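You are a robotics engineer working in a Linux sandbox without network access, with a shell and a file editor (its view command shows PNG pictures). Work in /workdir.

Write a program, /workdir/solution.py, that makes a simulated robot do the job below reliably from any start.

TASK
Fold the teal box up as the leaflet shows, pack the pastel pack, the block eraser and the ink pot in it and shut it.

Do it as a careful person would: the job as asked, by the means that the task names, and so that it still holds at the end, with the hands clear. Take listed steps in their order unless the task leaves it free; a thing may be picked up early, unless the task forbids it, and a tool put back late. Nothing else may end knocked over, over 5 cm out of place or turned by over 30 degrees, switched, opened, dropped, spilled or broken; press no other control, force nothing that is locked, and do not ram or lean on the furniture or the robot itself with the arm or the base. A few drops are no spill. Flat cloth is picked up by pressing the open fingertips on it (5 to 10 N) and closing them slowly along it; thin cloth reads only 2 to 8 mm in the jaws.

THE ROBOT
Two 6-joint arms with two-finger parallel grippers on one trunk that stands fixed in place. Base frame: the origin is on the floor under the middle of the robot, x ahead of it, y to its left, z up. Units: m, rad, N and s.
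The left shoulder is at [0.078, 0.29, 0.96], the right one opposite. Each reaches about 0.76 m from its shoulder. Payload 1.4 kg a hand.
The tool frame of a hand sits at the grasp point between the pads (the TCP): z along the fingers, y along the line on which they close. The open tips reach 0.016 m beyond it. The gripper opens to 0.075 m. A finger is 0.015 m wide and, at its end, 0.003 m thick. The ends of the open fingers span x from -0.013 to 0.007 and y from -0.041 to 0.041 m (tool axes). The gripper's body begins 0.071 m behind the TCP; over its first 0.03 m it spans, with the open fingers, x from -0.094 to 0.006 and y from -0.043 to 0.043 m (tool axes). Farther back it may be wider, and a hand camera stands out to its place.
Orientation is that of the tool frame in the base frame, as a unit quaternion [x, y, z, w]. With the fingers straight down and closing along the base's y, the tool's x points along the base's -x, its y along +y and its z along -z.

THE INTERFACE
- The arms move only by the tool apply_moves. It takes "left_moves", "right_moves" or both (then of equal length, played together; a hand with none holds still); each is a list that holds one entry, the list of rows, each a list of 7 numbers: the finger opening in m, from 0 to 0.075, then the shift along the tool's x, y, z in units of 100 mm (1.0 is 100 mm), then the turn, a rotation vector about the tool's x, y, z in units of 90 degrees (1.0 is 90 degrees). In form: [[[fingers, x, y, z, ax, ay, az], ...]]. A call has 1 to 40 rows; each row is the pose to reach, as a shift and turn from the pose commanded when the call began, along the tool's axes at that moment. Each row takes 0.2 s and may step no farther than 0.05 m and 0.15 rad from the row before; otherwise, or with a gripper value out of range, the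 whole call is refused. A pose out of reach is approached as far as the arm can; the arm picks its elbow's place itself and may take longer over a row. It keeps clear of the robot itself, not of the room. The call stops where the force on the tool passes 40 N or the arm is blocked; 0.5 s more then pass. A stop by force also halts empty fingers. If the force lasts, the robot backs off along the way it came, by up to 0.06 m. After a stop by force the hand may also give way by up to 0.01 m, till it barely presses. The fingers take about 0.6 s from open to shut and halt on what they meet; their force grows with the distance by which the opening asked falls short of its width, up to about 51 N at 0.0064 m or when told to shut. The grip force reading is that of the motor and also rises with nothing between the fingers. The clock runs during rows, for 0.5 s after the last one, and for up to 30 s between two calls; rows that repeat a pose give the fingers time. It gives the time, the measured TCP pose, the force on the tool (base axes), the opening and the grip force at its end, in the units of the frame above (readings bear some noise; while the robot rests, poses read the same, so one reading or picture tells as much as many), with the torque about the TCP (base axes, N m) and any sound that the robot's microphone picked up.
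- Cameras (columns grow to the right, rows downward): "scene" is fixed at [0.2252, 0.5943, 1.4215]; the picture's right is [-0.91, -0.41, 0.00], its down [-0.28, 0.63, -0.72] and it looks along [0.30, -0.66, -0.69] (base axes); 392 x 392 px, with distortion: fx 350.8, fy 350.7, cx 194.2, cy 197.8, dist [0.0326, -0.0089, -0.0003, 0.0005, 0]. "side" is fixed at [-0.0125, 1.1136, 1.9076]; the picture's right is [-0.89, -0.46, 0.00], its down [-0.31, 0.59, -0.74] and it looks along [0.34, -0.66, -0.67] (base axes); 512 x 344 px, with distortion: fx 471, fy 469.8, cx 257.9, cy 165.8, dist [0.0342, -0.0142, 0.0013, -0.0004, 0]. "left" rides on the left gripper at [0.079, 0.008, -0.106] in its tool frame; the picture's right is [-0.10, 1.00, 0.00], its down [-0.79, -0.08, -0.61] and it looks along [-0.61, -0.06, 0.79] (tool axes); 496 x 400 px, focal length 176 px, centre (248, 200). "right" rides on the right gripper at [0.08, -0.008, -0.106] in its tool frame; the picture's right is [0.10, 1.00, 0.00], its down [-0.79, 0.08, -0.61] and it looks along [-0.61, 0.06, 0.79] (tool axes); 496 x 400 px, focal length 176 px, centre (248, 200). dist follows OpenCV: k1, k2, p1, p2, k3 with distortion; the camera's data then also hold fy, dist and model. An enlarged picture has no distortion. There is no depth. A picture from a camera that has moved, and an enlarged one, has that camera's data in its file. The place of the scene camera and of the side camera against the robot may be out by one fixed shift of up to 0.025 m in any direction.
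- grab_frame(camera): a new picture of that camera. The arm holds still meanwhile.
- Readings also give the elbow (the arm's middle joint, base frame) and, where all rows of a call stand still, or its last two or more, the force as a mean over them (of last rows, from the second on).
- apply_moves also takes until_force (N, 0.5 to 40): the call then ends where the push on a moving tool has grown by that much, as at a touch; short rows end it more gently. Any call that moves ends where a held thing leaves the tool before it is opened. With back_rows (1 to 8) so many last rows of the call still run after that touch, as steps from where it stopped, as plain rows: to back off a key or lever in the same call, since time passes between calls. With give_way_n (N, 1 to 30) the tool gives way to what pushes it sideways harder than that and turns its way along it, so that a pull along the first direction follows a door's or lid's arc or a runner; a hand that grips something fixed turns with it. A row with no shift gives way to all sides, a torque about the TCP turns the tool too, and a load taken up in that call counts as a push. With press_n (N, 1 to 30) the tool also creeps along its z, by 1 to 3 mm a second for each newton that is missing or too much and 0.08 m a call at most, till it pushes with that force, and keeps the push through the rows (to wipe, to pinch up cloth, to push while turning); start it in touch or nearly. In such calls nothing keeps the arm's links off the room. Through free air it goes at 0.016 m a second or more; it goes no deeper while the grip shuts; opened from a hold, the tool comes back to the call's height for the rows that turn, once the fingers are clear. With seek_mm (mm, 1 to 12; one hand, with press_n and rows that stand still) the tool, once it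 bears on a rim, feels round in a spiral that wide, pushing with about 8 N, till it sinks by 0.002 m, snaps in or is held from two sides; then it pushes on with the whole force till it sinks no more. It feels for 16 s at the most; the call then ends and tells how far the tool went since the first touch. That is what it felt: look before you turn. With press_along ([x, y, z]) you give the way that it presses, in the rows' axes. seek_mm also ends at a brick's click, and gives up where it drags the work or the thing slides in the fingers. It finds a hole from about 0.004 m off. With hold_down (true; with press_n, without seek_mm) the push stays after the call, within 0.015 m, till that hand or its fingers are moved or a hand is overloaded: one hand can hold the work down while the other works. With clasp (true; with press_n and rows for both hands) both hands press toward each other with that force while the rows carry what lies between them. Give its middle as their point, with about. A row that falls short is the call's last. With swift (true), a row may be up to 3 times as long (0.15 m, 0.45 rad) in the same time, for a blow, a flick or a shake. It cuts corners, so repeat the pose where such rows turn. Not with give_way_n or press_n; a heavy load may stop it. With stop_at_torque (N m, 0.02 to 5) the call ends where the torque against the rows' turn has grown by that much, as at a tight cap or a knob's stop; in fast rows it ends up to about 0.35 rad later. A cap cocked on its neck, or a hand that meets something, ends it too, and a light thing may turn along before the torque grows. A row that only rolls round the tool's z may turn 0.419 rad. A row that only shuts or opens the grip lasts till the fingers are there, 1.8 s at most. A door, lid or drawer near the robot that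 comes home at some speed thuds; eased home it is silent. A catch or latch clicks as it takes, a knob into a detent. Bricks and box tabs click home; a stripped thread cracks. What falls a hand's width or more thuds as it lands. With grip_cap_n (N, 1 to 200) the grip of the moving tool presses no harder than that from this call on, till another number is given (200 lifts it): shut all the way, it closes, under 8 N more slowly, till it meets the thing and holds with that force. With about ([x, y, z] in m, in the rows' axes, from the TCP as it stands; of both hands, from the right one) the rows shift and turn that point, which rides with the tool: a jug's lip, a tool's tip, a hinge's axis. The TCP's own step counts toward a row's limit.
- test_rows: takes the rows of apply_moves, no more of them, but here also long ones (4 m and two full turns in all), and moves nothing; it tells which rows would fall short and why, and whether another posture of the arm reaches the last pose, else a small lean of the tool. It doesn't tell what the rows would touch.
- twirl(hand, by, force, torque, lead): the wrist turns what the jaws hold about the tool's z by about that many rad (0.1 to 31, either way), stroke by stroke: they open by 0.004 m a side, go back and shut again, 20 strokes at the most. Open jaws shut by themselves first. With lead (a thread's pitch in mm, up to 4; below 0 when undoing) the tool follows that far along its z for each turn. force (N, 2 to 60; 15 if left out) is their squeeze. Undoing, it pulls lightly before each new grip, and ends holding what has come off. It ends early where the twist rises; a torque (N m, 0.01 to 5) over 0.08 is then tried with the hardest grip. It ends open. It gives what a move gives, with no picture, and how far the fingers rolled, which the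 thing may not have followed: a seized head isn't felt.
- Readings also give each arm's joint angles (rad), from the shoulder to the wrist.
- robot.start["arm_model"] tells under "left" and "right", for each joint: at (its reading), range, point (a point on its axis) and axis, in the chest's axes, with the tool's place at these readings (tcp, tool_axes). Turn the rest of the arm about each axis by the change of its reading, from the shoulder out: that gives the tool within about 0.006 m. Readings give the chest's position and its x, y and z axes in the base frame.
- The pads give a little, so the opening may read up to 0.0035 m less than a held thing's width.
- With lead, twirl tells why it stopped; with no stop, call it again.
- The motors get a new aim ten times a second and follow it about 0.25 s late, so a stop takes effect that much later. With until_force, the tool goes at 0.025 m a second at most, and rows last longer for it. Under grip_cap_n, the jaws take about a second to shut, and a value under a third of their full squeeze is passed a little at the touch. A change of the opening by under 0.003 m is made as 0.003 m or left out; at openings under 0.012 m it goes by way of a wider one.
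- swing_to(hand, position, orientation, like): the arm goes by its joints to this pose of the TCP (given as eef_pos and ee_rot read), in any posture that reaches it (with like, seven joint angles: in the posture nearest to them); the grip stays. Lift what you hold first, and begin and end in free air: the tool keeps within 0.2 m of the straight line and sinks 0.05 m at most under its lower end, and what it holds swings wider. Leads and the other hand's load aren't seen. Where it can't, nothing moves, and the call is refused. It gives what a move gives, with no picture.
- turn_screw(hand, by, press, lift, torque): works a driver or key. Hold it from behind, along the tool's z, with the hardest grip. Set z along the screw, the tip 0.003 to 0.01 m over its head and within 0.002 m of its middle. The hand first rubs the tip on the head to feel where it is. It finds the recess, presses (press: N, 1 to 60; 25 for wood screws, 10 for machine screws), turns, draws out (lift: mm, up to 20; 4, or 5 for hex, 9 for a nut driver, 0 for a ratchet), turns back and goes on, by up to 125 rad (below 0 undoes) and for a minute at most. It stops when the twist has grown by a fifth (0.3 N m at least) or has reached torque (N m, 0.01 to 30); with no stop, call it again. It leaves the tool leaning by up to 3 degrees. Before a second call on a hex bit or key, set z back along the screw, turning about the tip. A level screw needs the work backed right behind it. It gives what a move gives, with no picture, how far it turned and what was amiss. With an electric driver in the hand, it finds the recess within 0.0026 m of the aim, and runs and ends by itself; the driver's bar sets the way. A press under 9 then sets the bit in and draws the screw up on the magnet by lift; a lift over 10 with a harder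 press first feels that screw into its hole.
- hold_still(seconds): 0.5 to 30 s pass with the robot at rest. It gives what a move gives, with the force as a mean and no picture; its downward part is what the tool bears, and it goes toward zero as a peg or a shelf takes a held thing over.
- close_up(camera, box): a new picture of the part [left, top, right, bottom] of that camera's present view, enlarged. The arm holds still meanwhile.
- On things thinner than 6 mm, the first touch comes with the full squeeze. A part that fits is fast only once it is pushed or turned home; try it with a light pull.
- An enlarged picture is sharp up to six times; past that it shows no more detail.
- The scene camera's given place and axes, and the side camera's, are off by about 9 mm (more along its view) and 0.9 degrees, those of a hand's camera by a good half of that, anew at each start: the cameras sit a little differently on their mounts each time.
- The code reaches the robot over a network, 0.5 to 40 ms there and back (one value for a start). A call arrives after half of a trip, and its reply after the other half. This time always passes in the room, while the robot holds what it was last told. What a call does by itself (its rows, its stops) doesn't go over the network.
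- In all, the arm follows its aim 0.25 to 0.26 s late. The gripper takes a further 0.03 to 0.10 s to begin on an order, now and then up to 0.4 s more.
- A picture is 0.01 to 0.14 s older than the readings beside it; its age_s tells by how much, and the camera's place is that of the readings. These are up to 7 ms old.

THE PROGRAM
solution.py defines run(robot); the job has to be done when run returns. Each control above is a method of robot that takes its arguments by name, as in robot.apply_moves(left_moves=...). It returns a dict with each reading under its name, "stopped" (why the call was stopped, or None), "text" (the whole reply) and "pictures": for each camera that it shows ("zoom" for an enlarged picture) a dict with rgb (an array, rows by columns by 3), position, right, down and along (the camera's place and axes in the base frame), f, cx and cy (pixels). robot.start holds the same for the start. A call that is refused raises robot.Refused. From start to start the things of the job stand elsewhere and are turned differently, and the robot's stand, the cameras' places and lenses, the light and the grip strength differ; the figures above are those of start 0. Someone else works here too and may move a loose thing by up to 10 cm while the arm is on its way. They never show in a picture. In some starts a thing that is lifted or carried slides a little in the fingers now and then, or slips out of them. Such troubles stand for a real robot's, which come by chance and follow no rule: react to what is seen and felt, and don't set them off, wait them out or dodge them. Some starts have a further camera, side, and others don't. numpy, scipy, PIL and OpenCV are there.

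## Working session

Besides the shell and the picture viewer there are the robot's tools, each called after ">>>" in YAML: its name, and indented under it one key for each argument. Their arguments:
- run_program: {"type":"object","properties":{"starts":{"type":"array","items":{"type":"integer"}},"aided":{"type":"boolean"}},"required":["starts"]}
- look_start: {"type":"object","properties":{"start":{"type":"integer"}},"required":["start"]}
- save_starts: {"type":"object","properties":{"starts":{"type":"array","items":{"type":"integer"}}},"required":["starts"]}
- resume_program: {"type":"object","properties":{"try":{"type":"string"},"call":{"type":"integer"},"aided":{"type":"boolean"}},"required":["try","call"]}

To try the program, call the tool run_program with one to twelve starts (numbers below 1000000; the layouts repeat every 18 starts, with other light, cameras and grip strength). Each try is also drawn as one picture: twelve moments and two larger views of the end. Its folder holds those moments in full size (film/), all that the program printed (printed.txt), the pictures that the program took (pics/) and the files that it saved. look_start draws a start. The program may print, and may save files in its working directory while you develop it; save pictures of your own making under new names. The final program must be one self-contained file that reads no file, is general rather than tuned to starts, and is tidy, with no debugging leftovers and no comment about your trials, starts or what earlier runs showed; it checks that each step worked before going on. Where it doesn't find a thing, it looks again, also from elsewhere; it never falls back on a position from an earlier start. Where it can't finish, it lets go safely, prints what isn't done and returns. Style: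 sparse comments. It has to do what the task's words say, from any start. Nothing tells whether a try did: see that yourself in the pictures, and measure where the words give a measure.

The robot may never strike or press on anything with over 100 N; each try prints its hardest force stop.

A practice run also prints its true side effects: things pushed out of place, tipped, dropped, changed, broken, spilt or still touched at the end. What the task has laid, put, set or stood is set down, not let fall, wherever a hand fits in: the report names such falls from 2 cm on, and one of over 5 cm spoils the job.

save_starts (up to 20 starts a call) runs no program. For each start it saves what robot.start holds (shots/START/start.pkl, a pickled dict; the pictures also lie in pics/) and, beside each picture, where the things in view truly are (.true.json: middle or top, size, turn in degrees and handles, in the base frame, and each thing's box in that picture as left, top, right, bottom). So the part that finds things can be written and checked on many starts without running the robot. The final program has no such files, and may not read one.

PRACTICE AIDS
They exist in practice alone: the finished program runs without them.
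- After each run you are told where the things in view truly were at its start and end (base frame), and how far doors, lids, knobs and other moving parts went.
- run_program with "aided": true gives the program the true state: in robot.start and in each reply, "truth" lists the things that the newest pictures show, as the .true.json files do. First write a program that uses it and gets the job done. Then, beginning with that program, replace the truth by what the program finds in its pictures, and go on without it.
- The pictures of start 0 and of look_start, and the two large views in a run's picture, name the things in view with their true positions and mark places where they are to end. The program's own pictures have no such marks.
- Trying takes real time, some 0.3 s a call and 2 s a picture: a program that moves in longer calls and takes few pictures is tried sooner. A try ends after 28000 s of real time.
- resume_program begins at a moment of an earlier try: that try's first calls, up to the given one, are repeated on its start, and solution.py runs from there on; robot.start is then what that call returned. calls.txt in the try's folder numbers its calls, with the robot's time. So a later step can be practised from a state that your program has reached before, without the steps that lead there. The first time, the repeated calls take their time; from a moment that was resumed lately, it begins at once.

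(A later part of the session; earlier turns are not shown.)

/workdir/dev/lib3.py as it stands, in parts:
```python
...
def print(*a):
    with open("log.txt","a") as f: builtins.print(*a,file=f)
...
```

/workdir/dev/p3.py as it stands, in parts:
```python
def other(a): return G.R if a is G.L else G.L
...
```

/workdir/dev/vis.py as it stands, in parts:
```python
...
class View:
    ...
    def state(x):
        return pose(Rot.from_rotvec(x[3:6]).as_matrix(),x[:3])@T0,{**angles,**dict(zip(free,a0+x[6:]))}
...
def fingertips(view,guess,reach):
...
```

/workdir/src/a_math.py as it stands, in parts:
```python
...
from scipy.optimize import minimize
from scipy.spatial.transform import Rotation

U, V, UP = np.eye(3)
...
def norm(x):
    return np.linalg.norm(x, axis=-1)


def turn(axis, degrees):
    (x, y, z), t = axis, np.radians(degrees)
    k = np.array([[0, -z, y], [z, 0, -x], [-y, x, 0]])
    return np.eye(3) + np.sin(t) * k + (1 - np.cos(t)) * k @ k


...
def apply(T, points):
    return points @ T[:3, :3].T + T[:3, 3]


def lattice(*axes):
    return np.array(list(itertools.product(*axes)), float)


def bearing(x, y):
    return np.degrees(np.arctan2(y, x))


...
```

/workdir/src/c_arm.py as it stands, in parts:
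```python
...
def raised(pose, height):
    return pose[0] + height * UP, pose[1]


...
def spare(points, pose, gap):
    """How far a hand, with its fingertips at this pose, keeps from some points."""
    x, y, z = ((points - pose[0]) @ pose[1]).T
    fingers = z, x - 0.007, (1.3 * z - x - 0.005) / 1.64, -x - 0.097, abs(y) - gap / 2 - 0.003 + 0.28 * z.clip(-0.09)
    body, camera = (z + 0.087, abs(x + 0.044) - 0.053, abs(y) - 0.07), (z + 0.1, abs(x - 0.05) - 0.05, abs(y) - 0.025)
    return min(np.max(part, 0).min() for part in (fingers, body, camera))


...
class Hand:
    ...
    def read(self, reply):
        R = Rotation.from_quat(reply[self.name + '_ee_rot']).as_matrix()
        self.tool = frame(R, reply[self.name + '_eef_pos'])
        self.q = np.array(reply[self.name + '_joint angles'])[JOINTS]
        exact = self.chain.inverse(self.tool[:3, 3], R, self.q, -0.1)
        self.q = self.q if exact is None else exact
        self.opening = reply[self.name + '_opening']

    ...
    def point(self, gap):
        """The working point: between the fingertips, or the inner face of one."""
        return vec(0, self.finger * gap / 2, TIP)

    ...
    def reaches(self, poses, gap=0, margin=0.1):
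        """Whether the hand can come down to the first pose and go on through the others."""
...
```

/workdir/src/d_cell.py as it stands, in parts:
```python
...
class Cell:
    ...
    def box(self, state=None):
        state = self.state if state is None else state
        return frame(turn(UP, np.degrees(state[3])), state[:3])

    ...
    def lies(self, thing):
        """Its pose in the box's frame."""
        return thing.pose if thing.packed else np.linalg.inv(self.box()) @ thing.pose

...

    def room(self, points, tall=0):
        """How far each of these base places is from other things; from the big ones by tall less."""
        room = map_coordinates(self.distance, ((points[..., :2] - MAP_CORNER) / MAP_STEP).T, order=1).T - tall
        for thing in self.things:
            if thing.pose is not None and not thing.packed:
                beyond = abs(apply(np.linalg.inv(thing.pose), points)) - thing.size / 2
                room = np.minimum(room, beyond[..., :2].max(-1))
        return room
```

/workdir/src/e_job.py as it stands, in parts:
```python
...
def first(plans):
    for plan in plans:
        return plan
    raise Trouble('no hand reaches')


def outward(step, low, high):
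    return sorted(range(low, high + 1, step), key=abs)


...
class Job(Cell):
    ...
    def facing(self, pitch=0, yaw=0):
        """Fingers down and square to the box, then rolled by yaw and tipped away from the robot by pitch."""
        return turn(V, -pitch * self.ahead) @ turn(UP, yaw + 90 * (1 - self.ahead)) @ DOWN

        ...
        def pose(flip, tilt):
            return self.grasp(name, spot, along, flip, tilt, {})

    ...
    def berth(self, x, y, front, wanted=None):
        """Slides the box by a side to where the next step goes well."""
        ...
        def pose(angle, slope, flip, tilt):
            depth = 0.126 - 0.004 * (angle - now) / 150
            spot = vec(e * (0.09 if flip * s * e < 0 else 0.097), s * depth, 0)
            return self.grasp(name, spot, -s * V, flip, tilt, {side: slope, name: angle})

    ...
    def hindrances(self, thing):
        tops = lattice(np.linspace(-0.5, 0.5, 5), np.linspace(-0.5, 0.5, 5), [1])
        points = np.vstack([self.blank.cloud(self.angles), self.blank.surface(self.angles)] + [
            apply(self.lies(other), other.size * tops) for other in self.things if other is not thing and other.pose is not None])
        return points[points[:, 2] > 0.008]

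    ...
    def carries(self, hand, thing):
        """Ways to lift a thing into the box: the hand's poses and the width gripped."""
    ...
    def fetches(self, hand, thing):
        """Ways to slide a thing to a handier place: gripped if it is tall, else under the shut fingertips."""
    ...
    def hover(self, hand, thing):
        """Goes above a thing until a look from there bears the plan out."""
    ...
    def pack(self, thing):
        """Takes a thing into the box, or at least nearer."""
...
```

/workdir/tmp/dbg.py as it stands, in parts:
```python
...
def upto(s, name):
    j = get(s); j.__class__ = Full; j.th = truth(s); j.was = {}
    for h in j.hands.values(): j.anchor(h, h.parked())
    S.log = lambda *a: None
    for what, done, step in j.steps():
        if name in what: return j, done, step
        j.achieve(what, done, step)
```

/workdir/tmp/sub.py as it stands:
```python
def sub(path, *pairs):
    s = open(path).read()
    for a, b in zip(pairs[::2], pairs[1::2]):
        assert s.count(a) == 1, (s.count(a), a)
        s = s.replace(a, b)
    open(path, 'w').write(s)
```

```bash
cd /workdir && sed -n 420,820p src/e_job.py; cat dev/m1.py dev/x7.py dev/b.sh dev/lg.sh tmp/dry3.py tmp/dbg.py
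```

```text
            hand.go(dict(EASE, p=vec(-0.047, 0.06, 0.007), gap=0.02, grip=None, pace=0.004),
                    dict(p=vec(-0.056, 0.06, 0.008), gap=0.0094, grip=0, rows=4), dict(rows=4))
            say('pinch', hand)  #D
            if hand.opening < 0.0115:
                break
        self.lock_front(hand, self.hands[-1])

    def lock_front(self, hand, other):
        """One hand keeps the fold shut, the other presses its tabs into the floor."""
        spot, clicks = vec(-0.061, -0.07, 0.048), self.clicks
        hand.go(dict(push=-3 * UP, rows=4), grip_cap_n=8)
        self.withdraw(other, 0.02, 0.045)
        other.go(dict(p=spot + 0.02 * UP, R=turn(U, 18) @ self.facing(), gap=0, pace=0.02))
        other.settle(0.002)
        other.go(dict(p=spot, pace=0.005), dict(push=-20 * UP), dict(rows=3))
        say('press', other, hand)  #D
        for _ in range(3):
            hand.go(dict(gap=0.014, grip=None, rows=4), dict(gap=0.0094, grip=0, rows=5), grip_cap_n=200)
            say('again', other, hand)  #D
            if self.clicks >= clicks + 2:
                break
        hand.finger = 0
        other.go(EASE, dict(p=spot + 0.03 * UP))
        other.park()
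        self.unsettle(0.004, 2)
        self.withdraw(hand, 0.07, 0.09)
        if self.clicks > clicks:
            self.locked()
        self.expect('front', self.angle('front'), 35, 93)
        self.look(hand)
        if self.angle('front') > 83:
            self.locked()

    def locked(self):
        for name in ROLL + [n + part for n in SIDES.values() for part in ('side', 'front ear')]:
            self.angles[name] = 89.3
            self.leeway.pop(name, None)
            self.unsure.pop(name, None)

    def fold_front(self):
        if self.angle('front') < 20:
            self.berth(0.38, 0.11, -0.105)
            self.rock(-1)
            return
        if self.hands[-1].grip is None:
            self.berth(0.385, 0.11, -0.075)
        if sum(map(self.angle, ROLL)) < 42:
            self.raise_front()
        else:
            self.roll_front()

    def pin_down(self):
        self.hold(self.hands[-1], vec(-0.012, -0.058, 2 * HALF), -V, -20 * UP, 90, (17, 25, 10))

    def raise_back(self):
        """Lifts the lid by its left wing, held so lightly that it turns between the fingers."""
        hand, course = self.hands[1], np.linspace(self.angle('back'), 94, 8)

        def pose(angle, pitch):
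            T = self.blank.frames({**self.angles, 'back': angle, 'left wing': 90})['left wing']
            return apply(T, vec(0.165, 0.113, 0)), self.facing(pitch)

        def poses(start, end):
            return [pose(*step) for step in zip(course, np.linspace(start, end, 8))]

        self.pin_down()
        hand.finger = 0
        way = first(way for way in itertools.product((5, 15, 25), (56, 50, 44, 38, 32))
                    if hand.reaches([backed(poses(*way)[0])] + poses(*way), margin=0.14))
        log('plan back', way)  #D
        self.straddle(hand, lambda: poses(*way)[0], 0.036)
        hand.go(dict(gap=0.003, grip=0, rows=6), grip_cap_n=10)
        self.expect('back', 45, 0, 65)
        self.expect('left wing', 92, 75, 110)
        self.unsettle(0.005, 2)
        stops = trail(poses(*way), pace=0.012)
        hand.go(*(dict(stop, push=2 * turn(V, -angle) @ UP) for stop, angle in zip(stops[1:], course[1:])))
        say('raised', hand)  #D
        self.call('hold_still', seconds=12)
        hand.go(*(dict(stop, push=ZERO) for stop, angle in zip(stops[::-1], course[::-1]) if angle > 50))
        self.withdraw(hand, 0.036)
        self.look(hand)

    def fold_flap(self):
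        """Takes the flap between the fingers and rolls it in while the lid sinks and the box slides back."""
        hand, now = self.hands[1], self.angle('flap')

        def pose(tilt, back, lid, flap, slide=0):
            depth = 0.233 + 0.006 * np.clip((flap - 90) / 60, 0, 1)
            p, R = self.grasp('flap', vec(depth, 0.015, 0), -U, -1, tilt, dict(back=back, lid=lid, flap=flap))
            return p + slide * U, R

        def start(tilt, lead):
            back, lid = self.angle('back'), self.angle('lid')
            return pose(tilt, back, lid, self.angle('flap'))[0], pose(tilt, back, lid, now + lead)[1]

        def course(lead, last, slide):
            return np.linspace((self.angle('back'), self.angle('lid'), now + lead, 0), (12, 0, last, slide), 8)

        def plans():
            for lead, last, tilt in itertools.product(range(0, 60, 4), (153, 147), (-12, -25)):
                poses = [backed(start(tilt, lead)), start(tilt, lead)]
                if hand.reaches(poses, margin=0.12):
                    for slide in 0, 0.03, 0.06:
                        if hand.reaches(poses + [pose(tilt, *a) for a in course(lead, last, slide)], margin=0.12):
                            yield tilt, lead, last, slide

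        self.hands[-1].park()
        hand.finger = 0
        tilt, lead, last, slide = first(plans())
        log('plan flap', tilt, lead, last, slide)  #D
        self.straddle(hand, lambda: start(tilt, lead), 0.065)
        poses = [pose(tilt, *a) for a in course(lead, last, slide)]
        self.expect('back', 30, 0, 70)
        self.expect('lid', 8, 0, 40)
        self.expect('flap', 0.57 * last, 0, 110)
        say('straddled', hand)  #D
        hand.go(dict(gap=0.004, rows=8, push=-2 * UP))
        say('forked', hand)  #D
        for part in poses[:3], poses[3:6], poses[6:]:
            hand.go(*trail(part, pace=0.01))
            say('rolled', hand)  #D
        self.call('hold_still', seconds=12)
        hand.go(*trail((pose(tilt, *a, slide) for a in np.linspace((12, 0, last), (30, 0, 0.57 * last), 4)), pace=0.012))
        self.withdraw(hand, 0.03, 0.06)
        self.state[:3] = apply(self.box(), slide * U)
        self.unsettle(0.015, 3)
        self.look(hand)

    def glance(self, hand, thing):
        """Looks for a thing, and at the box too where it shows."""
        view = self.picture(hand.name)
        fit = self.fit(hand, view)
        report(self, hand, view, fit)  #D
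        if fit['hits'] > 60 and fit['share'] > 0.7:
            self.accept(fit)
        return self.spot(hand, view, thing)

    def find(self, thing):
        for s, x, y in (-1, 0.33, -0.12), (-1, 0.42, -0.18), (-1, 0.3, 0.07), (1, 0.3, 0.15), (1, 0.42, 0.22):
            hand = self.hands[s]
            self.hands[-s].park()
            hand.go(*hand.leave(), dict(q=hand.overhead(x, y), gap=0.075))
            if self.glance(hand, thing):
                return
        raise Trouble(f'the {thing.name} was not found')

    def hindrances(self, thing):
        tops = lattice(np.linspace(-0.5, 0.5, 5), np.linspace(-0.5, 0.5, 5), [1])
        points = np.vstack([self.blank.cloud(self.angles), self.blank.surface(self.angles)] + [
            apply(self.lies(other), other.size * tops) for other in self.things if other is not thing and other.pose is not None])
        return points[points[:, 2] > 0.008]

    def drops(self, thing, points, grip):
        """Free places for a thing round its own in the box, with the hand's yaw and the room left to the fingers."""
        pitch, start, width = grip
        for shift, end in itertools.product(sorted(lattice((0, -0.009, 0.009), (0, -0.012, 0.012), [0]), key=norm),
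                                            sorted(range(-30, 140, 15), key=lambda a: abs(a - 75))):
            T = frame(turn(UP, end - start) @ self.lies(thing)[:3, :3], thing.slot + shift)
            gaps = (abs(apply(np.linalg.inv(T), points)) - thing.size / 2)[:, :2].max(1)
            if gaps.min() > 0.005 and apply(T, thing.body)[:, 0].max() < 0.054:
                there = T[:3, 3] + 0.002 * UP
                yield there, end, spare(points, (there, turn(UP, end) @ self.facing(pitch)), width + 0.01)

    def carries(self, hand, thing):
        """Ways to lift a thing into the box: the hand's poses and the width gripped."""
        T, points = self.lies(thing), self.hindrances(thing)
        here = T[:3, 3] + 0.002 * UP
        grips = [(pitch, wrap(bearing(*T[:2, 0]) + 90 * k - 45) + 45, thing.size[1 - k % 2])
                 for pitch in range(0, 44, 4) for k in range(4) if thing.size[1 - k % 2] < 0.06]
        grips.sort(key=lambda g: g[0] + 0.1 * abs(g[1] - 45) + 600 * g[2])
        for need, (pitch, start, width) in itertools.product((0.005, 0), grips):
            pick = here, turn(UP, start) @ self.facing(pitch)
            if spare(points, pick, width + 0.018) < need or not hand.reaches([raised(pick, 0.06), pick], margin=0.14):
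                continue
            for there, end, room in self.drops(thing, points, (pitch, start, width)):
                corner = vec(there[0], here[1], here[2])
                stations = (here, start), ((here + corner) / 2, (start + end) / 2), (corner, end), (there, end)
                over = [(p + 0.058 * UP, turn(UP, a) @ self.facing(pitch)) for p, a in stations]
                poses = [pick, *over, (there, over[-1][1])]
                if room > need and hand.solve(*over[-1], margin=0.14) is not None and min(
                        spare(points, pose, width + 0.01) for pose in over) > need and hand.reaches(poses, margin=0.14):
                    yield poses, width

    def fetches(self, hand, thing):
        """Ways to slide a thing to a handier place: gripped if it is tall, else under the shut fingertips."""
        here, points, back = self.lies(thing)[:3, 3], self.hindrances(thing), np.linalg.inv(self.box())
        shoulder, tall = apply(back, hand.chain.point[0]), thing.size[2] > 0.025
        places = lattice(np.arange(self.edge + 0.06, 0.55, 0.01), np.arange(-0.3, 0.05, 0.01), [self.state[2]])
        room, places = self.room(places), apply(back, places)
        room = np.minimum(room, norm(places[:, None, :2] - points[::4, :2]).min(1) - 0.02).clip(max=0.055)
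        there = places[np.argmax(room - 0.3 * abs(norm((places - shoulder)[:, :2]) - 0.42) - 0.03 * norm(places - here))]
        heading, height = bearing(*(here - shoulder)[:2]), 0.016 if tall else thing.size[2]
        for pitch, swing, roll in itertools.product(outward(3, -30, 63), (0, -15, 15), [0] if tall else (-90, 90)):
            R = turn(UP, heading + swing) @ self.facing(pitch, roll)
            poses = [(p + height * UP, R) for p in (here, (here + there) / 2, there)]
            way = [raised(poses[0], 0.025), *poses, raised(poses[-1], 0.025)]
            if min(spare(points, pose, 0.06 * tall) for pose in poses) > 0.005 and hand.reaches(way, margin=0.08):
                yield poses, thing.size[0] * tall

    def hover(self, hand, thing):
        """Goes above a thing until a look from there bears the plan out."""
        poses = None
        for _ in range(4):
            if thing.pose is None:
                self.find(thing)
            self.hands[-hand.side].park()
            before, (poses, width) = poses, first(itertools.chain(self.carries(hand, thing), self.fetches(hand, thing)))
            log('plan', thing.name, len(poses), mm([width]), *('%.0f/%.0f' % (bearing(*R[:2, 1]) - 90, np.degrees(np.arccos(-R[2, 2]))) for _, R in (poses[0], poses[-1])))  #D
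            p, R = poses[0]
            near = before and norm(p - before[0][0]) < 0.025 and norm(R[:, 2] - before[0][1][:, 2]) < 0.5
            if not near or norm(rotvec(R.T @ before[0][1])) > 0.5:
                hand.go(*hand.route(p + (hand.above(p, R, 0, None)[0] - p) * 0.4, R, 0.075))
            if near:
                return poses, width
            hand.settle()
            if not self.glance(hand, thing):
                thing.pose = poses = None
        raise Trouble(f'the {thing.name} was not reached')

    def pack(self, thing):
        """Takes a thing into the box, or at least nearer."""
        hand = self.hands[-1]
        beside = [other.pose[0, 3] - 0.365 for other in self.things if other.pose is not None and not other.packed]
        self.berth(0.365, 0.1 + 0.03 * (self.setbacks % 3), -0.06, lattice([0, *beside], [-0.125], [0]))
        hand.finger = 0
        (pick, *way, put), width = self.hover(hand, thing)
        fetching = len(way) == 1
        gap = 0 if width == 0 else 0.07 if fetching else min(width + 0.022, 0.075)
        hand.go(*trail([raised(pick, thing.size[2] + 0.008 - pick[0][2])], gap=gap, pace=0.012))
        hand.settle(0.002)
        hand.go(*trail([pick], pace=0.008), dict(push=-(4 if width == 0 else 1.5 * (not fetching)) * UP, rows=2))
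        thing.pose = None
        if width:
            hand.go(dict(gap=width, grip=0, rows=9), grip_cap_n=8)
        say('took', hand)  #D
        if width == 0 or -0.006 < hand.opening - width < 0.016:
            if fetching:
                hand.go(*trail([*way, put], pace=0.01))
            else:
                hand.go(dict(push=ZERO), *trail(way[:1], pace=0.015), *trail(way[1:], pace=0.025))
                say('over', hand)  #D
                if hand.opening > width - 0.006:
                    self.look(hand)
                    hand.go(*trail(way[-1:]))
                    hand.settle(0.002)
                    hand.go(*trail([put], pace=0.008), dict(push=-2 * UP, rows=2))
        say('put', hand)  #D
        p, R = hand.goal
        hand.go(dict(gap=gap if fetching else width + 0.012, grip=None, rows=4), grip_cap_n=200)
        hand.go(dict(EASE, p=p + (0.025 if fetching else 0.055) * UP, pace=0.012))
        hand.go(*hand.leave(), dict(gap=0.075))
        self.glance(hand, thing)

    def lid_pose(self, back, lid, least=0):
        """The shut fingers' edge on the lid's corner, so aslant that it keeps the box down; at last their tip on the lid."""
        T = self.blank.frames({'back': back, 'lid': lid})['lid']
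        pitch = np.interp(back + lid, (50, 90, 130, 142, 159, 180), (least, 36, 48, 48, 25, 10))
        R = turn(V, -pitch) @ turn(U, -np.interp(lid, (15, 40), (25, 38))) @ self.facing()
        down = R[:, 2] / norm(R[::2, 2])
        down = down if back + lid < 90 + pitch else down[1] * V - T[:3, 0]
        return apply(T, vec(0.2265, 0.013, -HALF)) + 0.028 * down - 0.006 * R[:, 0], R

    def lower_lid(self):
        """The left hand pulls the lid over until the flap hangs above the front wall; the right one stops the box."""
        hand, helper = self.hands[1], self.hands[-1]
        R, stop = turn(V, -27) @ turn(U, 38) @ self.facing(0, 90), vec(-0.071, -0.028, 0.033)
        back, lid = self.angle('back'), self.angle('lid')

        def pose(total, least=0):
            return self.lid_pose(min(90, total - lid), max(lid, total - 90), least)

        def way(least):
            poses = [pose(total, least) for total in np.linspace(back + lid, max(90, back + lid), 8)]
            behind = poses[0][0] - 0.012 * poses[0][1][:, 0], poses[0][1]
            return [backed(behind, 0.05), behind] + poses

        hand.finger = 0
        hand.park()
        helper.go(*helper.route(stop + vec(-0.008, 0, 0.03), R, 0))
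        least = first(p for p in range(0, 30, 3) if hand.reaches(way(p), 0, 0.1))
        hand.go(*hand.route(*way(least)[0], 0))
        hand.settle()
        self.look(helper)
        helper.go(dict(p=stop - 0.006 * U, R=R, pace=0.01), dict(p=stop))
        helper.settle(0.002)
        stops = trail(way(least), pace=0.008)
        self.expect('back', 90, 25, 92)
        self.expect('lid', 69, 0, 92)
        hand.go(stops[1], dict(stops[2], pace=0.004, push=-U), *stops[3:])
        for p, R in (pose(total) for total in (102, 114, 126) if total > back + lid + 4):
            self.shove(hand, [p], 2, R=R)
            say('lid', hand, helper)  #D
        rest = [pose(total) for total in (138, 148, 155, 159) if total > back + lid]
        hand.go(*trail(rest, pace=0.006, bias=np.zeros(6), push=-1.5 * UP))
        for _ in range(3):
            say('69', hand, helper)  #D
            high = (hand.at - self.lid_pose(90, 69)[0]) @ turn(V, 21)[:, 2]
            if abs(high) < 0.002:
                break
            hand.go(dict(p=hand.goal[0] - high * UP))

    def cage(self, lid, pitch, gap, lift=0):
        """A stop for the right hand: its far finger on the lid, the near one before the flap."""
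        R = turn(V, -pitch) @ turn(U, 33) @ self.facing(0, 90)
        spot = apply(self.blank.frames({'back': 90, 'lid': lid})['lid'], vec(0.205, -0.055, -HALF))
        return dict(p=spot - 0.006 * R[:, 0] + lift * UP, R=R, gap=gap, pace=0.005)

    def tuck_flap(self):
        """The right hand takes the lid over and squeezes the flap in, against the left one behind the box."""
        hand, prop = self.hands[-1], self.hands[1]
        hand.finger, behind = -1, vec(0.0715, -0.04, 0.028)
        p = hand.goal[0]
        hand.go(dict(p=p - 0.01 * U), dict(p=p + vec(-0.012, -0.01, 0.06), pace=0.012), dict(self.cage(69, 20, 0.05, 0.012), pace=0.01))
        hand.settle(0.002)
        say('over', hand)  #D
        hand.go(dict(self.cage(69, 20, 0.05), push=-1.2 * UP))
        p = prop.goal[0]
        prop.go(dict(EASE, p=p + 0.025 * UP, pace=0.008), dict(p=behind + vec(0.012, 0, 0.06), R=turn(U, -35) @ self.facing()),
                dict(p=behind + 0.012 * U, pace=0.015), dict(p=behind, pace=0.004))
        prop.settle(0.002)
        hand.go(dict(bias=hand.catch_up()))
        say('caged', hand, prop)  #D
        hand.go(dict(self.cage(69, 20, 0.036), rows=3))
        self.play({hand: [dict(self.cage(69, 36, 0.025), push=3 * U - 1.5 * UP, rows=6)], prop: [dict(push=-3 * U)]})
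        for _ in range(3):
            say('tucked', hand, prop)  #D
            if (hand.goal[0] - hand.at + prop.at - prop.goal[0])[0] < 0.002:
                break
            self.play({hand: [dict(push=hand.push + U)], prop: [dict(push=prop.push - U)]})
        hand.go(dict(self.cage(75, 36, 0.024), push=hand.push - 1.0 * UP, pace=0.004))
        say('in', hand, prop)  #D
        self.play({hand: [dict(self.cage(78, 12, 0.024), push=-3 * UP, rows=6)], prop: [EASE]})
        say('upright', hand, prop)  #D
        hand.go(dict(self.cage(78, 12, 0.052), rows=3))
        say('open', hand, prop)  #D
        hand.go(self.cage(90, 12, 0.052), dict(push=-5 * UP, rows=3))
        say('press', hand, prop)  #D
        if hand.at[2] < 0.055:
            hand.go(dict(push=-12 * UP, rows=3))
        prop.go(dict(p=behind + 0.012 * U), dict(p=behind + vec(0.02, 0, 0.07)))
        prop.park()
        self.call('hold_still', seconds=15)
        say('held', hand)  #D
        p = hand.goal[0]
        hand.go(dict(EASE, rows=3), dict(p=p + 0.02 * UP, pace=0.004), dict(p=p + vec(-0.02, 0, 0.12), pace=0.012))

    def shut(self):
        self.berth(0.365, 0.1, -0.06)
        self.lower_lid()
        self.tuck_flap()
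        self.hands[-1].park()
        self.expect('back', 87, 30, 92)
        self.expect('lid', 90, 30, 95)
        self.unsettle(0.015, 6)
        hand = self.hands[1]
        hand.go(dict(q=hand.overhead(0.3, self.state[1] + 0.1), gap=0.075))
        self.look(hand)

    def fold_side(self, s):
        if self.angle(SIDES[-s] + 'side') > 60:
            self.berth(0.36 if self.ahead > 0 else 0.43, 0.11, -0.03, self.finger_room(s, 'side'))
        self.fold_up(s, 'side')

    def fold_wing(self, s):
        self.berth(0.312, 0.09, 0.005, self.finger_room(s, 'wing'))
        self.fold_up(s, 'wing')

    def steps(self):
        """What is to be done, how to tell that it is, and a step toward it."""
        def past(name, least):
            return lambda: self.angle(name) > least

        def berthed(step, *place):
            return lambda: (self.berth(*place), step())

        def cramped(s):
            return max(0, 0.005 - self.room(apply(self.box(), self.finger_room(s, 'side')), 0.025).min()), -s * self.ahead

        for s in sorted(SIDES, key=cramped):
            yield f'fold up the {SIDES[s]}side', past(SIDES[s] + 'side', 72), partial(self.fold_side, s)
        yield 'turn the lid away', lambda: self.ahead > 0, self.turn_round
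        for s in SIDES:
            yield f'fold up the {SIDES[s]}side', past(SIDES[s] + 'side', 68), partial(self.fold_side, s)
        for s, (e, ear) in itertools.product((-1, 1), ((1, 'back ear'), (-1, 'front ear'))):
            yield (f'fold in the {SIDES[s]}{ear}', past(SIDES[s] + ear, 76),
                   berthed(partial(self.fold_ear, s, e), 0.365, 0.11, -0.03))
        yield 'roll in the front wall', lambda: min(map(self.angle, ROLL)) > 83, self.fold_front
        for s in SIDES:
            yield f'fold in the {SIDES[s]}wing', past(SIDES[s] + 'wing', 85), partial(self.fold_wing, s)
        yield 'raise the back wall', past('back', 28), berthed(self.raise_back, 0.32, 0.1, -0.055)
        yield 'fold in the flap', past('flap', 60), berthed(self.fold_flap, 0.318, 0.1, 0)
        for thing in sorted(self.things, key=lambda thing: 1 if thing.pose is None else thing.pose[0, 3]):
            yield f'pack the {thing.name}', lambda: thing.packed, partial(self.pack, thing)
        yield 'shut the lid', lambda: min(self.angle('back'), self.angle('lid')) > 80, self.shut
def main(robot):
    j = Job(robot); note(j, 'start', robot.start)
    j.begin()
    log('begun', mm(j.state[:3]), 'edge %.3f' % j.edge)
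    for i, (what, done, step) in enumerate(j.steps()):
        j.achieve(what, done, step)
        mark(j, '%02d' % i)
    j.let_go()
    j.call('hold_still', seconds=3)
    mark(j, 'end')
def main(robot):
    j = load(Job, robot, '051_start0/look_322.pkl')
    j.tuck_flap()
    j.let_go()
    j.call('hold_still', seconds=10)
    mark(j, 'shut')
#!/bin/bash
# b.sh experiment.py : dev build
cd /workdir && cat src/a_math.py src/b_model.py src/c_arm.py src/d_cell.py src/e_*.py src/h_dev.py $1 > solution.py && echo "run = guarded(main)" >> solution.py && python3 -c "import solution" && echo built
#!/bin/bash
# lg.sh run start [from-mark] : terse log
f=/workdir/runs/$1_start$2/log.txt
if [ -n "$3" ]; then sed -n "/^MARK $3/,\$p" $f; else cat $f; fi | grep -v -E '^[0-9]+ look [lr] [0-9]+ (0\.[789][0-9]|1\.00) \| $' | grep -v -E '^(lift|0 spot)' | sed -E "s/ (top|inner) 89\([0-9]+\)//g" | grep -v -E "^[0-9]+ look [lr] [0-9]+ (0\.[789][0-9]|1\.00)( [LR]BE [0-9]+\([0-9]+\))* \| $" | cut -c1-${W:-190}
from dry import *
S.spotted = lambda *a: None
class Full(Dry):
    def glance(self, hand, thing):
        if thing.pose is None:
            if getattr(thing, 'seen', False):
                p, R = PUT[0]; T = frame(turn(UP, bearing(*R[:2, 1])), p * [1, 1, 0]); thing.packed = abs(p[1]) < 0.09 and abs(p[0]) < 0.06
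                thing.pose = T if thing.packed else self.box() @ T
            else:
                t = self.th[thing.name]; thing.pose = frame(turn(UP, t['yaw']), vec(*t['centre'][:2], self.state[2]))
        thing.seen = True
        return True
    def call(self, control, **a):
        self.clicks += 1
        return Dry.call(self, control, **a)
    def look(self, hand):
        for k in self.unsure:
            if k == 'front' and self.angles['inner' if 'inner' in self.angles else k] == 89.3: self.angles[k] = 89.3
            if k == 'back' and self.angles[k] == 45: self.angles[k] = 38
            if 'ear' in k and self.angles[k] < 80: self.angles[k] = max(self.angles[k], self.was.get(k, 0) + 25); self.was[k] = self.angles[k]
        self.unsure = {}
    def survey(self):
        import traceback
        if len(sys.argv) > 3: print(''.join(l for l in traceback.format_exc().splitlines(True) if 'File' not in l))
        raise Stop()
class Stop(Exception): pass
PUT = [None]
def say(tag, *h):
    if tag == 'put': PUT[0] = h[0].goal
    if tag.startswith('!!'): print('   ', tag)
S.say = say
for s in eval(sys.argv[1]):
    j = get(s); j.__class__ = Full; j.th = truth(s); j.was = {}
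    for h in j.hands.values(): j.anchor(h, h.parked())
    print('== %d edge %.3f' % (s, j.edge)); t0 = time.time()
    for what, done, step in j.steps():
        out = []; j.low = j.keep = 1
        S.log = lambda *a: a[0] in ('pry', 'lift') or out.append(' '.join(map(str, a[1:] if a[0] != 'berth' else a)).replace('right ', '').replace('left ', '').replace('front ear', '').replace('back ear', ''))
        try: j.achieve(what, done, step)
        except (Stop, Trouble) as e: print('  FAIL', what, e, out); break
        if out and (len(sys.argv) > 2 or 'pack' in what) or j.low < 0.008 or j.keep < 0.003: print('  ', what[-14:], '%d/%d' % (min(99, j.low * 1e3), min(99, j.keep * 1e3)), '; '.join(dict.fromkeys(out)))
import sys
sys.argv = ['x', '()']
exec(open('dry3.py').read())
def upto(s, name):
    j = get(s); j.__class__ = Full; j.th = truth(s); j.was = {}
    for h in j.hands.values(): j.anchor(h, h.parked())
    S.log = lambda *a: None
    for what, done, step in j.steps():
        if name in what: return j, done, step
        j.achieve(what, done, step)
```

```bash
cd /workdir/tmp && cat dry.py && time python3 dry3.py "(5,11,16)" v v 2>&1 | tail -50
```

```text
"""Dry run: perfect tracking, no physics."""
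from map2 import *
S.say = lambda *a: None
class Dry(Job):
    low = 1; jm = 9
    def call(self, control, **a):
        if control == 'apply_moves':
            for h in self.hands.values():
                if h.name + '_moves' in a: h.q, h.tool, h.opening = h.aim, h.sent, h.gap
        if control == 'swing_to':
            h = self.hands[1 if a['hand'] == 'left' else -1]; h.q = np.array(a['like'])[JOINTS]
        return dict(text='', stopped=None)
    def look(self, hand): self.unsure = {}
    def survey(self): raise Trouble('survey')
_expand = Hand.expand
def expand(self, stop, count):
    first = self.aim
    c = _expand(self, stop, count)
    for t in np.linspace(0, 1, min(count, 4) + 1)[1:]:
        q = first + t * (self.aim - first)
        self.cell.low = min(self.cell.low, self.apart(q))
    for k in c:
        p, R, _ = self.chain.forward(k[:6]); x, _, z = (p + HULL @ R.T).T
        self.cell.keep = min(getattr(self.cell, 'keep', 1), np.maximum(x - 0.165, z - 0.86).min())
    return c
Hand.expand = expand
def dry(x, y, yaw, **angles):
    j = get(0); j.__class__ = Dry
    j.state[:] = 0; j.state[:4] = x, y, 0.74, np.radians(yaw); j.angles = {k.replace('_', ' '): v for k, v in angles.items()}
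    for h in j.hands.values(): j.anchor(h, h.parked())
    return j
SID = dict(left_side=79, right_side=79)
EAR = dict(SID, left_front_ear=85, right_front_ear=85, left_back_ear=85, right_back_ear=85)
FRO = dict({k: 89 for k in EAR}, front=89, top=89, inner=89)
WIN = dict(FRO, left_wing=83, right_wing=83)
BAC = dict(WIN, back=38, lid=3)
FLA = dict(BAC, flap=79)
def attempt(j, f):
    plans = []
    S.log = lambda *a: plans.append(a)
    try: f(j)
    except Trouble as e: return 'X', plans
    return '%d/%d' % (min(j.low * 1e3, 99), min(j.keep * 1e3, 99)), plans
def front(j):
    j.raise_front(); j.clicks = 0; j.roll_front()
STEPS = dict(
    ears=(SID, lambda j: [j.fold_ear(s, e) for s in (-1, 1) for e in (1, -1)], lambda P: ','.join(p[2].split(',')[1] for p in P if p[0] == 'plan')),
    rock=(EAR, lambda j: j.rock(-1), lambda P: ' '.join('%d' % p[2] for p in P)),
    front=(dict(EAR, front=28), front, lambda P: ''),
    wings=(FRO, lambda j: [j.fold_up(s, 'wing') for s in (1, 1, -1, -1)], lambda P: ','.join(p[2][6:] for p in P[::2])),
    back=(WIN, lambda j: j.raise_back(), lambda P: ' '.join(ints(p[1]) for p in P)),
    flap=(BAC, lambda j: j.fold_flap(), lambda P: ' '.join(ints(np.r_[p[1:4], p[4] * 100]) for p in P)),
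    shut=(FLA, lambda j: (j.lower_lid(), j.tuck_flap()), lambda P: ''))
if __name__ == '__main__':
    for name in sys.argv[2:]:
        ang, f, show = STEPS[name]; print('==', name)
        xs = eval(sys.argv[1])
        for x in xs:
            row = []
            for y in 0.02, 0.07, 0.12, 0.17, 0.22:
                r, P = attempt(dry(x, y, 0, **ang), f); row.append('%-24s' % (r + ' ' + show(P)))
            print(x, *row, flush=True)
                                    ~~~~~^^^^^^^^^^^^^^^^^^^^^^^^^^^^^^^^^^^^^^^^^^^^^^^^^^^^^^^^^^^^^^^^^^^^^^^
    raise Trouble('no hand reaches')
solution.Trouble: no hand reaches

  FAIL pack the ink pot  []
== 11 edge 0.205
   the right side 73/27 berth 360,110 0.0 gain 0.082
   right back ear 27/76  0,150 (80, 1, 0)
   ight front ear 55/10  40,150 (80, -1, -12)
    left back ear 13/54  0,125 (80, -1, 0);  91,150 (80, 1, 0)
   left front ear 19/27  0,100 (80, -1, 12);  57,150 (80, 1, 0)
   the front wall 27/29 berth 380,110 0.0 gain 0.020; (1, 8) 62.0 0.06; 0
    the left wing 67/53 berth 312,90 0.0 gain 0.076
    the back wall 17/8 (5, 56)
   ld in the flap 38/15 -25 48 147 0
    !! pack the block eraser: no hand reaches
Traceback (most recent call last):
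solution.Trouble: no hand reaches

  FAIL pack the block eraser  ['berth 365,100 0.0 gain 0.056']
== 16 edge 0.185
   the right side 73/27 berth 360,110 0.0 gain 0.105
   right back ear 27/68  0,150 (80, 1, 0)
   ight front ear 55/13  20,150 (80, -1, -12)
    left back ear 13/54  0,125 (80, -1, 0);  91,150 (80, 1, 0)
   left front ear 19/20  0,100 (80, -1, 12);  57,150 (80, 1, 0)
   the front wall 23/10 (-1, 8) 62.0 0.06; 0
    the left wing 67/49 berth 312,90 0.0 gain 0.054
   the right wing 67/45 berth 312,120 0.0 gain 0.047
    the back wall 20/5 (5, 50)
   ld in the flap 43/19 -25 48 147 0
    !! pack the pastel pack: no hand reaches
Traceback (most recent call last):
solution.Trouble: no hand reaches

  FAIL pack the pastel pack  ['berth 365,100 0.0 gain 0.061']
real	0m34.385s
user	0m33.820s
sys	0m0.220s
```

```bash
cd /workdir/tmp && cat > f1.py <<'EOF'
exec(open('dbg.py').read())
for s, name in ((5, 'pot'), (11, 'eraser'), (16, 'pastel')):
    j, done, step = upto(s, name)
    thing = [t for t in j.things if name in t.name][0]
    hand = j.hands[-1]
    beside = [o.pose[0, 3] - 0.365 for o in j.things if o.pose is not None and not o.packed]
    j.berth(0.365, 0.1, -0.06, lattice([0, *beside], [-0.125], [0]))
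    print(s, 'box', j.state[:4], 'edge', j.edge, [(t.name, t.packed, None if t.pose is None else (t.pose[:2, 3].round(3), round(bearing(*t.pose[:2, 0])))) for t in j.things])
    self = j
    here, points, back = self.lies(thing)[:3, 3], self.hindrances(thing), np.linalg.inv(self.box())
    shoulder, tall = apply(back, hand.chain.point[0]), thing.size[2] > 0.025
    places = lattice(np.arange(self.edge + 0.06, 0.55, 0.01), np.arange(-0.3, 0.05, 0.01), [self.state[2]])
    room, places = self.room(places), apply(back, places)
    room = np.minimum(room, norm(places[:, None, :2] - points[::4, :2]).min(1) - 0.02).clip(max=0.055)
    there = places[np.argmax(room - 0.3 * abs(norm((places - shoulder)[:, :2]) - 0.42) - 0.03 * norm(places - here))]
    print(' here', apply(j.box(), here), 'there', apply(j.box(), there), room.max())
    heading, height = bearing(*(here - shoulder)[:2]), 0.016 if tall else thing.size[2]
    hand.finger = 0
    for pitch, swing, roll in itertools.product(outward(9, -27, 63), (0,), [0] if tall else (-90, 90)):
        R = turn(UP, heading + swing) @ self.facing(pitch, roll)
        poses = [(p + height * UP, R) for p in (here, (here + there) / 2, there)]
        way = [raised(poses[0], 0.025), *poses, raised(poses[-1], 0.025)]
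        print('  ', pitch, roll, [round(spare(points, pose, 0.06 * tall), 3) for pose in poses], [hand.reaches([w], margin=0.08) for w in way])
EOF
python3 f1.py
```

```text
5 box [0.365 0.09  0.742 0.   ] edge 0.30000000000000004 [('pastel pack', np.True_, (array([-0.   , -0.046]), 165)), ('block eraser', np.True_, (array([0.03 , 0.026]), 165)), ('ink pot', np.False_, (array([ 0.664, -0.009]), 22))]
 here [ 0.664 -0.009  0.742] there [ 0.44  -0.12   0.742] 0.055
   0 0 [np.float64(0.023), np.float64(-0.006), np.float64(0.009)] [False, False, False, True, True]
   -9 0 [np.float64(0.031), np.float64(-0.008), np.float64(0.001)] [False, False, False, True, True]
   9 0 [np.float64(0.023), np.float64(-0.004), np.float64(0.021)] [False, False, False, True, True]
   -18 0 [np.float64(0.04), np.float64(-0.008), np.float64(-0.006)] [False, False, False, False, False]
   18 0 [np.float64(0.023), np.float64(-0.002), np.float64(0.035)] [False, False, True, True, True]
   -27 0 [np.float64(0.05), np.float64(-0.002), np.float64(-0.011)] [False, False, False, False, False]
   27 0 [np.float64(0.02), np.float64(0.001), np.float64(0.047)] [False, False, True, True, True]
   36 0 [np.float64(0.008), np.float64(0.004), np.float64(0.057)] [False, False, True, True, True]
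   45 0 [np.float64(-0.007), np.float64(0.01), np.float64(0.057)] [True, True, True, True, True]
   54 0 [np.float64(-0.019), np.float64(0.014), np.float64(0.058)] [True, False, False, False, True]
   63 0 [np.float64(-0.022), np.float64(0.018), np.float64(0.059)] [False, False, False, False, False]
11 box [ 0.365  0.1    0.741 -0.   ] edge 0.20500000000000002 [('pastel pack', np.False_, (array([ 0.303, -0.143]), 110)), ('block eraser', np.False_, (array([ 0.215, -0.141]), 163)), ('ink pot', np.False_, (array([ 0.49 , -0.108]), 27))]
 here [ 0.215 -0.141  0.741] there [ 0.415 -0.07   0.741] 0.05089247675051384
   0 -90 [np.float64(0.026), np.float64(0.005), np.float64(0.021)] [False, False, True, True, True]
   0 90 [np.float64(0.031), np.float64(0.005), np.float64(0.017)] [False, False, True, True, True]
   -9 -90 [np.float64(0.023), np.float64(0.004), np.float64(0.015)] [True, False, True, True, True]
   -9 90 [np.float64(0.03), np.float64(0.006), np.float64(0.012)] [True, False, True, True, True]
   9 -90 [np.float64(0.029), np.float64(0.005), np.float64(0.023)] [False, False, True, True, True]
   9 90 [np.float64(0.031), np.float64(0.005), np.float64(0.021)] [False, False, True, True, True]
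   -18 -90 [np.float64(0.019), np.float64(0.004), np.float64(0.003)] [True, False, True, True, False]
   -18 90 [np.float64(0.027), np.float64(0.006), np.float64(0.003)] [True, False, True, True, True]
   18 -90 [np.float64(0.029), np.float64(0.004), np.float64(0.026)] [False, False, True, True, True]
   18 90 [np.float64(0.031), np.float64(0.004), np.float64(0.025)] [False, False, True, True, True]
   -27 -90 [np.float64(0.017), np.float64(0.003), np.float64(-0.01)] [True, False, True, False, False]
   -27 90 [np.float64(0.024), np.float64(0.006), np.float64(-0.011)] [True, False, True, False, False]
   27 -90 [np.float64(0.031), np.float64(0.003), np.float64(0.028)] [False, False, True, True, True]
   27 90 [np.float64(0.031), np.float64(0.003), np.float64(0.03)] [False, False, False, True, True]
   36 -90 [np.float64(0.032), np.float64(0.002), np.float64(0.021)] [False, False, False, True, True]
   36 90 [np.float64(0.031), np.float64(0.002), np.float64(0.021)] [False, False, False, True, True]
   45 -90 [np.float64(0.034), np.float64(0.001), np.float64(0.011)] [False, False, False, True, True]
   45 90 [np.float64(0.03), np.float64(0.001), np.float64(0.009)] [False, False, False, True, True]
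   54 -90 [np.float64(0.037), np.float64(-0.001), np.float64(0.0)] [False, False, False, True, True]
   54 90 [np.float64(0.028), np.float64(-0.001), np.float64(-0.004)] [False, False, False, True, True]
   63 -90 [np.float64(0.039), np.float64(-0.002), np.float64(-0.008)] [False, False, False, False, True]
   63 90 [np.float64(0.031), np.float64(-0.002), np.float64(-0.017)] [False, False, False, False, True]
16 box [0.365 0.1   0.742 0.   ] edge 0.185 [('pastel pack', np.False_, (array([ 0.253, -0.097]), 90)), ('block eraser', np.False_, (array([ 0.36 , -0.113]), 59)), ('ink pot', np.False_, (array([ 0.468, -0.072]), 8))]
 here [ 0.253 -0.097  0.742] there [ 0.445 -0.14   0.742] 0.05378976660385261
   0 -90 [np.float64(0.04), np.float64(0.001), np.float64(0.036)] [True, False, True, True, True]
   0 90 [np.float64(0.056), np.float64(0.001), np.float64(0.032)] [False, False, True, True, True]
   -9 -90 [np.float64(0.038), np.float64(0.001), np.float64(0.031)] [True, False, True, True, True]
   -9 90 [np.float64(0.041), np.float64(0.001), np.float64(0.031)] [True, False, True, True, True]
   9 -90 [np.float64(0.044), np.float64(0.001), np.float64(0.039)] [True, False, True, True, True]
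   9 90 [np.float64(0.056), np.float64(0.001), np.float64(0.029)] [False, False, True, True, True]
   -18 -90 [np.float64(0.026), np.float64(0.0), np.float64(0.026)] [True, True, True, True, True]
   -18 90 [np.float64(0.026), np.float64(0.001), np.float64(0.026)] [True, False, True, True, True]
   18 -90 [np.float64(0.049), np.float64(0.001), np.float64(0.042)] [True, False, True, True, True]
   18 90 [np.float64(0.056), np.float64(0.0), np.float64(0.026)] [False, False, True, True, True]
   -27 -90 [np.float64(0.015), np.float64(0.0), np.float64(0.021)] [True, True, True, False, False]
   -27 90 [np.float64(0.014), np.float64(0.001), np.float64(0.015)] [True, True, True, False, False]
   27 -90 [np.float64(0.054), np.float64(0.001), np.float64(0.043)] [False, False, True, True, True]
   27 90 [np.float64(0.056), np.float64(-0.0), np.float64(0.023)] [False, False, True, True, True]
   36 -90 [np.float64(0.058), np.float64(0.001), np.float64(0.043)] [False, False, True, True, True]
   36 90 [np.float64(0.056), np.float64(-0.0), np.float64(0.02)] [False, False, True, True, True]
   45 -90 [np.float64(0.062), np.float64(0.0), np.float64(0.043)] [False, False, True, True, True]
   45 90 [np.float64(0.055), np.float64(-0.0), np.float64(0.015)] [False, False, True, True, True]
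   54 -90 [np.float64(0.066), np.float64(-0.0), np.float64(0.041)] [False, False, True, True, True]
   54 90 [np.float64(0.055), np.float64(-0.0), np.float64(0.01)] [False, False, False, True, True]
   63 -90 [np.float64(0.068), np.float64(-0.001), np.float64(0.038)] [False, False, False, False, True]
   63 90 [np.float64(0.056), np.float64(-0.001), np.float64(0.006)] [False, False, False, False, True]
```

```bash
cd /workdir/tmp && cat sub.py && cat > e1.py <<'EOF'
from sub import sub
src = open('/workdir/src/e_job.py').read()
a, b = src.index('    def fetches(self'), src.index('    def hover(self')
src = src[:a] + '''    def fetches(self, hand, thing):
        """Ways to slide a thing to a handier place: gripped if it is tall, else under the shut fingertips."""
        here, points, back = self.lies(thing)[:3, 3], self.hindrances(thing), np.linalg.inv(self.box())
        shoulder, tall = apply(back, hand.chain.point[0]), thing.size[2] > 0.025
        places = apply(back, lattice(np.arange(max(self.edge + 0.06, 0.3), 0.55, 0.015), np.arange(-0.3, 0.05, 0.015),
                                     [self.state[2]]))
        paths = np.linspace(here, places, 8)
        room = np.minimum(self.room(apply(self.box(), paths), but=thing), KDTree(points[:, :2]).query(paths[..., :2])[0])
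        free = room.min(0) >= min(norm(thing.size[:2]) / 2, room[0, 0] - 0.003)
        merit = room[-1].clip(max=0.06) - 0.3 * abs(norm((places - shoulder)[:, :2]) - 0.4) - 0.1 * norm(places - here)
        heading, height = bearing(*(here - shoulder)[:2]), 0.016 if tall else thing.size[2]
        for i in [i for i in np.argsort(-merit) if free[i] and norm(places[i] - here) > 0.025][:40:4]:
            for pitch, swing, roll in itertools.product(outward(3, -36, 63), (0, -15, 15), [0] if tall else (-90, 90, 0)):
                R = turn(UP, heading + swing) @ self.facing(pitch, roll)
                poses = [(p + height * UP, R) for p in np.linspace(here, places[i], 3)]
                way = [raised(poses[0], 0.025), *poses, raised(poses[-1], 0.025)]
                if min(spare(points, pose, 0.06 * tall) for pose in poses) > 0.004 and hand.reaches(way, margin=0.08):
                    yield poses, thing.size[0] * tall

    def handlings(self, hand, thing):
        return itertools.chain(self.carries(hand, thing), self.fetches(hand, thing))

''' + src[b:]
open('/workdir/src/e_job.py', 'w').write(src)
sub('/workdir/src/e_job.py', "first(itertools.chain(self.carries(hand, thing), self.fetches(hand, thing)))", "first(self.handlings(hand, thing))",
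'''    def pack(self, thing):
        """Takes a thing into the box, or at least nearer."""
        hand = self.hands[-1]
        beside = [other.pose[0, 3] - 0.365 for other in self.things if other.pose is not None and not other.packed]
        self.berth(0.365, 0.1 + 0.03 * (self.setbacks % 3), -0.06, lattice([0, *beside], [-0.125], [0]))
        hand.finger = 0
''', '''    def pack(self):
        """Takes the next thing into the box, or at least nearer."""
        hand, loose = self.hands[-1], [thing for thing in self.things if not thing.packed]
        y = max([0.1] + [thing.pose[1, 3] + 0.15 for thing in loose if thing.pose is not None])
        self.berth(0.365, y + 0.03 * (self.setbacks % 3), -0.06, lattice([0, 0.1], [-0.125], [0]))
        hand.finger = 0
        thing = first(thing for thing in loose if thing.pose is None or any(self.handlings(hand, thing)))
''',
'''        for thing in sorted(self.things, key=lambda thing: 1 if thing.pose is None else thing.pose[0, 3]):
            yield f'pack the {thing.name}', lambda: thing.packed, partial(self.pack, thing)
''', '''        for count in 1, 2, 3:
            yield 'pack the things', lambda: sum(thing.packed for thing in self.things) >= count, self.pack
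''', "for pitch in range(0, 44, 4) for k in range(4)", "for pitch in outward(4, -28, 40) for k in range(4)",
"grips.sort(key=lambda g: g[0] + ", "grips.sort(key=lambda g: abs(g[0]) + ")
sub('/workdir/src/d_cell.py', "def room(self, points, tall=0):", "def room(self, points, tall=0, but=None):",
"if thing.pose is not None and not thing.packed:\n                beyond", "if thing.pose is not None and not thing.packed and thing is not but:\n                beyond")
sub('/workdir/src/a_math.py', "from scipy.spatial.transform", "from scipy.spatial import KDTree\nfrom scipy.spatial.transform")
EOF
python3 e1.py && ../dev/b.sh dev/m1.py && (time python3 dry3.py "range(9)" > o1.txt 2>&1 & time python3 dry3.py "range(9,18)" > o2.txt 2>&1; wait; cat o1.txt o2.txt | cut -c1-220)
```

```text
def sub(path, *pairs):
    s = open(path).read()
    for a, b in zip(pairs[::2], pairs[1::2]):
        assert s.count(a) == 1, (s.count(a), a)
        s = s.replace(a, b)
    open(path, 'w').write(s)
built
== 0 edge 0.245
   ack the things 99/36 berth 365,100 0.0 gain 0.056; pastel pack 6 45 54/0 75/0
   ack the things 99/63 block eraser 6 28 -233/12 75/12
   ack the things 99/99 ink pot 6 32 -10/36 -255/36
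== 1 edge 0.285
   ack the things 99/51 berth 365,100 0.0 gain 0.128; pastel pack 3 0 -90/0 -90/0; pastel pack 6 45 90/0 75/0
   ack the things 99/99 block eraser 6 28 21/12 75/12
   ack the things 99/39 ink pot 3 32 14/33 14/33; ink pot 6 32 14/12 15/12
== 2 edge 0.235
   ack the things 99/20 berth 365,100 0.0 gain 0.056; pastel pack 6 45 31/0 75/0
   ack the things 99/99 block eraser 6 50 35/20 75/20
   ack the things 93/36 ink pot 6 32 14/16 0/16
== 3 edge 0.235
   ack the things 99/40 berth 365,100 0.0 gain 0.057; pastel pack 6 45 43/32 90/32
   ack the things 99/99 block eraser 6 28 3/12 75/12
   ack the things 98/45 ink pot 6 32 68/12 15/12
== 4 edge 0.320
   ack the things 99/53 berth 385,120 0.0 gain 0.221; pastel pack 6 45 -22/0 0/0
   ack the things 99/99 ink pot 6 32 26/32 -255/32
   ack the things 99/58 block eraser 3 0 -232/39 -232/39; block eraser 6 28 -232/20 75/20
== 5 edge 0.300
   ack the things 99/39 berth 365,140 0.0 gain 0.192; pastel pack 6 45 39/0 0/0
   ack the things 99/99 block eraser 6 28 54/20 75/20
   ack the things 58/21 ink pot 3 32 26/42 26/42; ink pot 6 32 26/24 15/24
== 6 edge 0.190
   ack the things 99/49 berth 365,100 0.0 gain 0.045; pastel pack 6 45 87/0 75/0
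   ack the things 99/83 block eraser 6 28 -1/12 75/12
   ack the things 99/36 ink pot 6 32 43/12 15/12
== 7 edge 0.195
   ack the things 99/10 berth 365,100 0.0 gain 0.056; pastel pack 6 45 15/8 90/8
   ack the things 99/99 block eraser 6 28 55/12 75/12
   ack the things 99/48 ink pot 6 32 56/12 15/12
== 8 edge 0.195
   ack the things 99/26 berth 365,100 0.0 gain 0.056; pastel pack 3 0 -63/0 -63/0; pastel pack 6 45 -63/0 75/0
   ack the things 99/99 block eraser 6 28 14/12 75/12
   ack the things 99/29 ink pot 6 32 65/12 15/12
== 9 edge 0.220
   ack the things 99/47 berth 365,100 0.0 gain 0.045; pastel pack 6 45 -245/0 75/0
   ack the things 99/99 block eraser 6 28 52/12 75/12
   ack the things 99/44 ink pot 6 32 42/12 15/12
== 10 edge 0.290
   ack the things 99/40 berth 365,100 0.0 gain 0.143; pastel pack 6 45 -3/0 75/0
   ack the things 99/99 block eraser 6 28 -47/12 75/12
   ack the things 96/33 ink pot 6 32 36/20 15/20
== 11 edge 0.205
   ack the things 99/32 berth 365,100 0.0 gain 0.056; pastel pack 6 45 20/0 75/0
   ack the things 99/17 block eraser 3 0 -59/21 -59/21; block eraser 6 28 -239/12 75/12
   ack the things 99/31 ink pot 6 32 27/12 15/12
== 12 edge 0.160
   the front wall 15/-17 (-1, 8) 62.0 0.09; -19; 0
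   ack the things 99/11 berth 365,100 0.0 gain 0.045; pastel pack 6 45 -13/8 90/8
   ack the things 99/99 block eraser 6 28 -262/12 75/12
   ack the things 99/40 ink pot 6 32 6/12 15/12
== 13 edge 0.200
   ack the things 99/31 berth 365,120 0.0 gain 0.094; pastel pack 6 45 68/8 75/8
   ack the things 99/63 block eraser 6 28 67/28 30/28
   ack the things 70/20 ink pot 6 32 10/24 0/24
== 14 edge 0.235
   ack the things 99/50 berth 365,160 0.0 gain 0.023; pastel pack 6 45 -257/12 75/12
   ack the things 99/99 block eraser 6 28 76/24 75/24
   ack the things 59/33 ink pot 6 32 28/24 30/24
== 15 edge 0.190
   ack the things 99/35 berth 365,100 0.0 gain 0.056; pastel pack 6 45 14/0 75/0
   ack the things 99/99 block eraser 6 28 31/12 75/12
   ack the things 85/34 ink pot 6 32 70/24 15/24
== 16 edge 0.185
   ack the things 99/9 berth 365,100 0.0 gain 0.061; pastel pack 3 0 -59/0 -59/0; pastel pack 6 45 -59/0 75/0
   ack the things 99/70 block eraser 6 28 -31/12 75/12
   ack the things 96/27 ink pot 6 32 8/20 15/20
== 17 edge 0.180
   ack the things 99/12 berth 365,100 0.0 gain 0.056; pastel pack 6 45 9/0 75/0
   ack the things 99/99 block eraser 6 28 1/12 75/12
   ack the things 99/30 ink pot 6 32 53/12 15/12
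real	3m19.345s
user	3m15.670s
sys	0m0.192s

real	3m29.081s
user	6m40.652s
sys	0m0.361s
```

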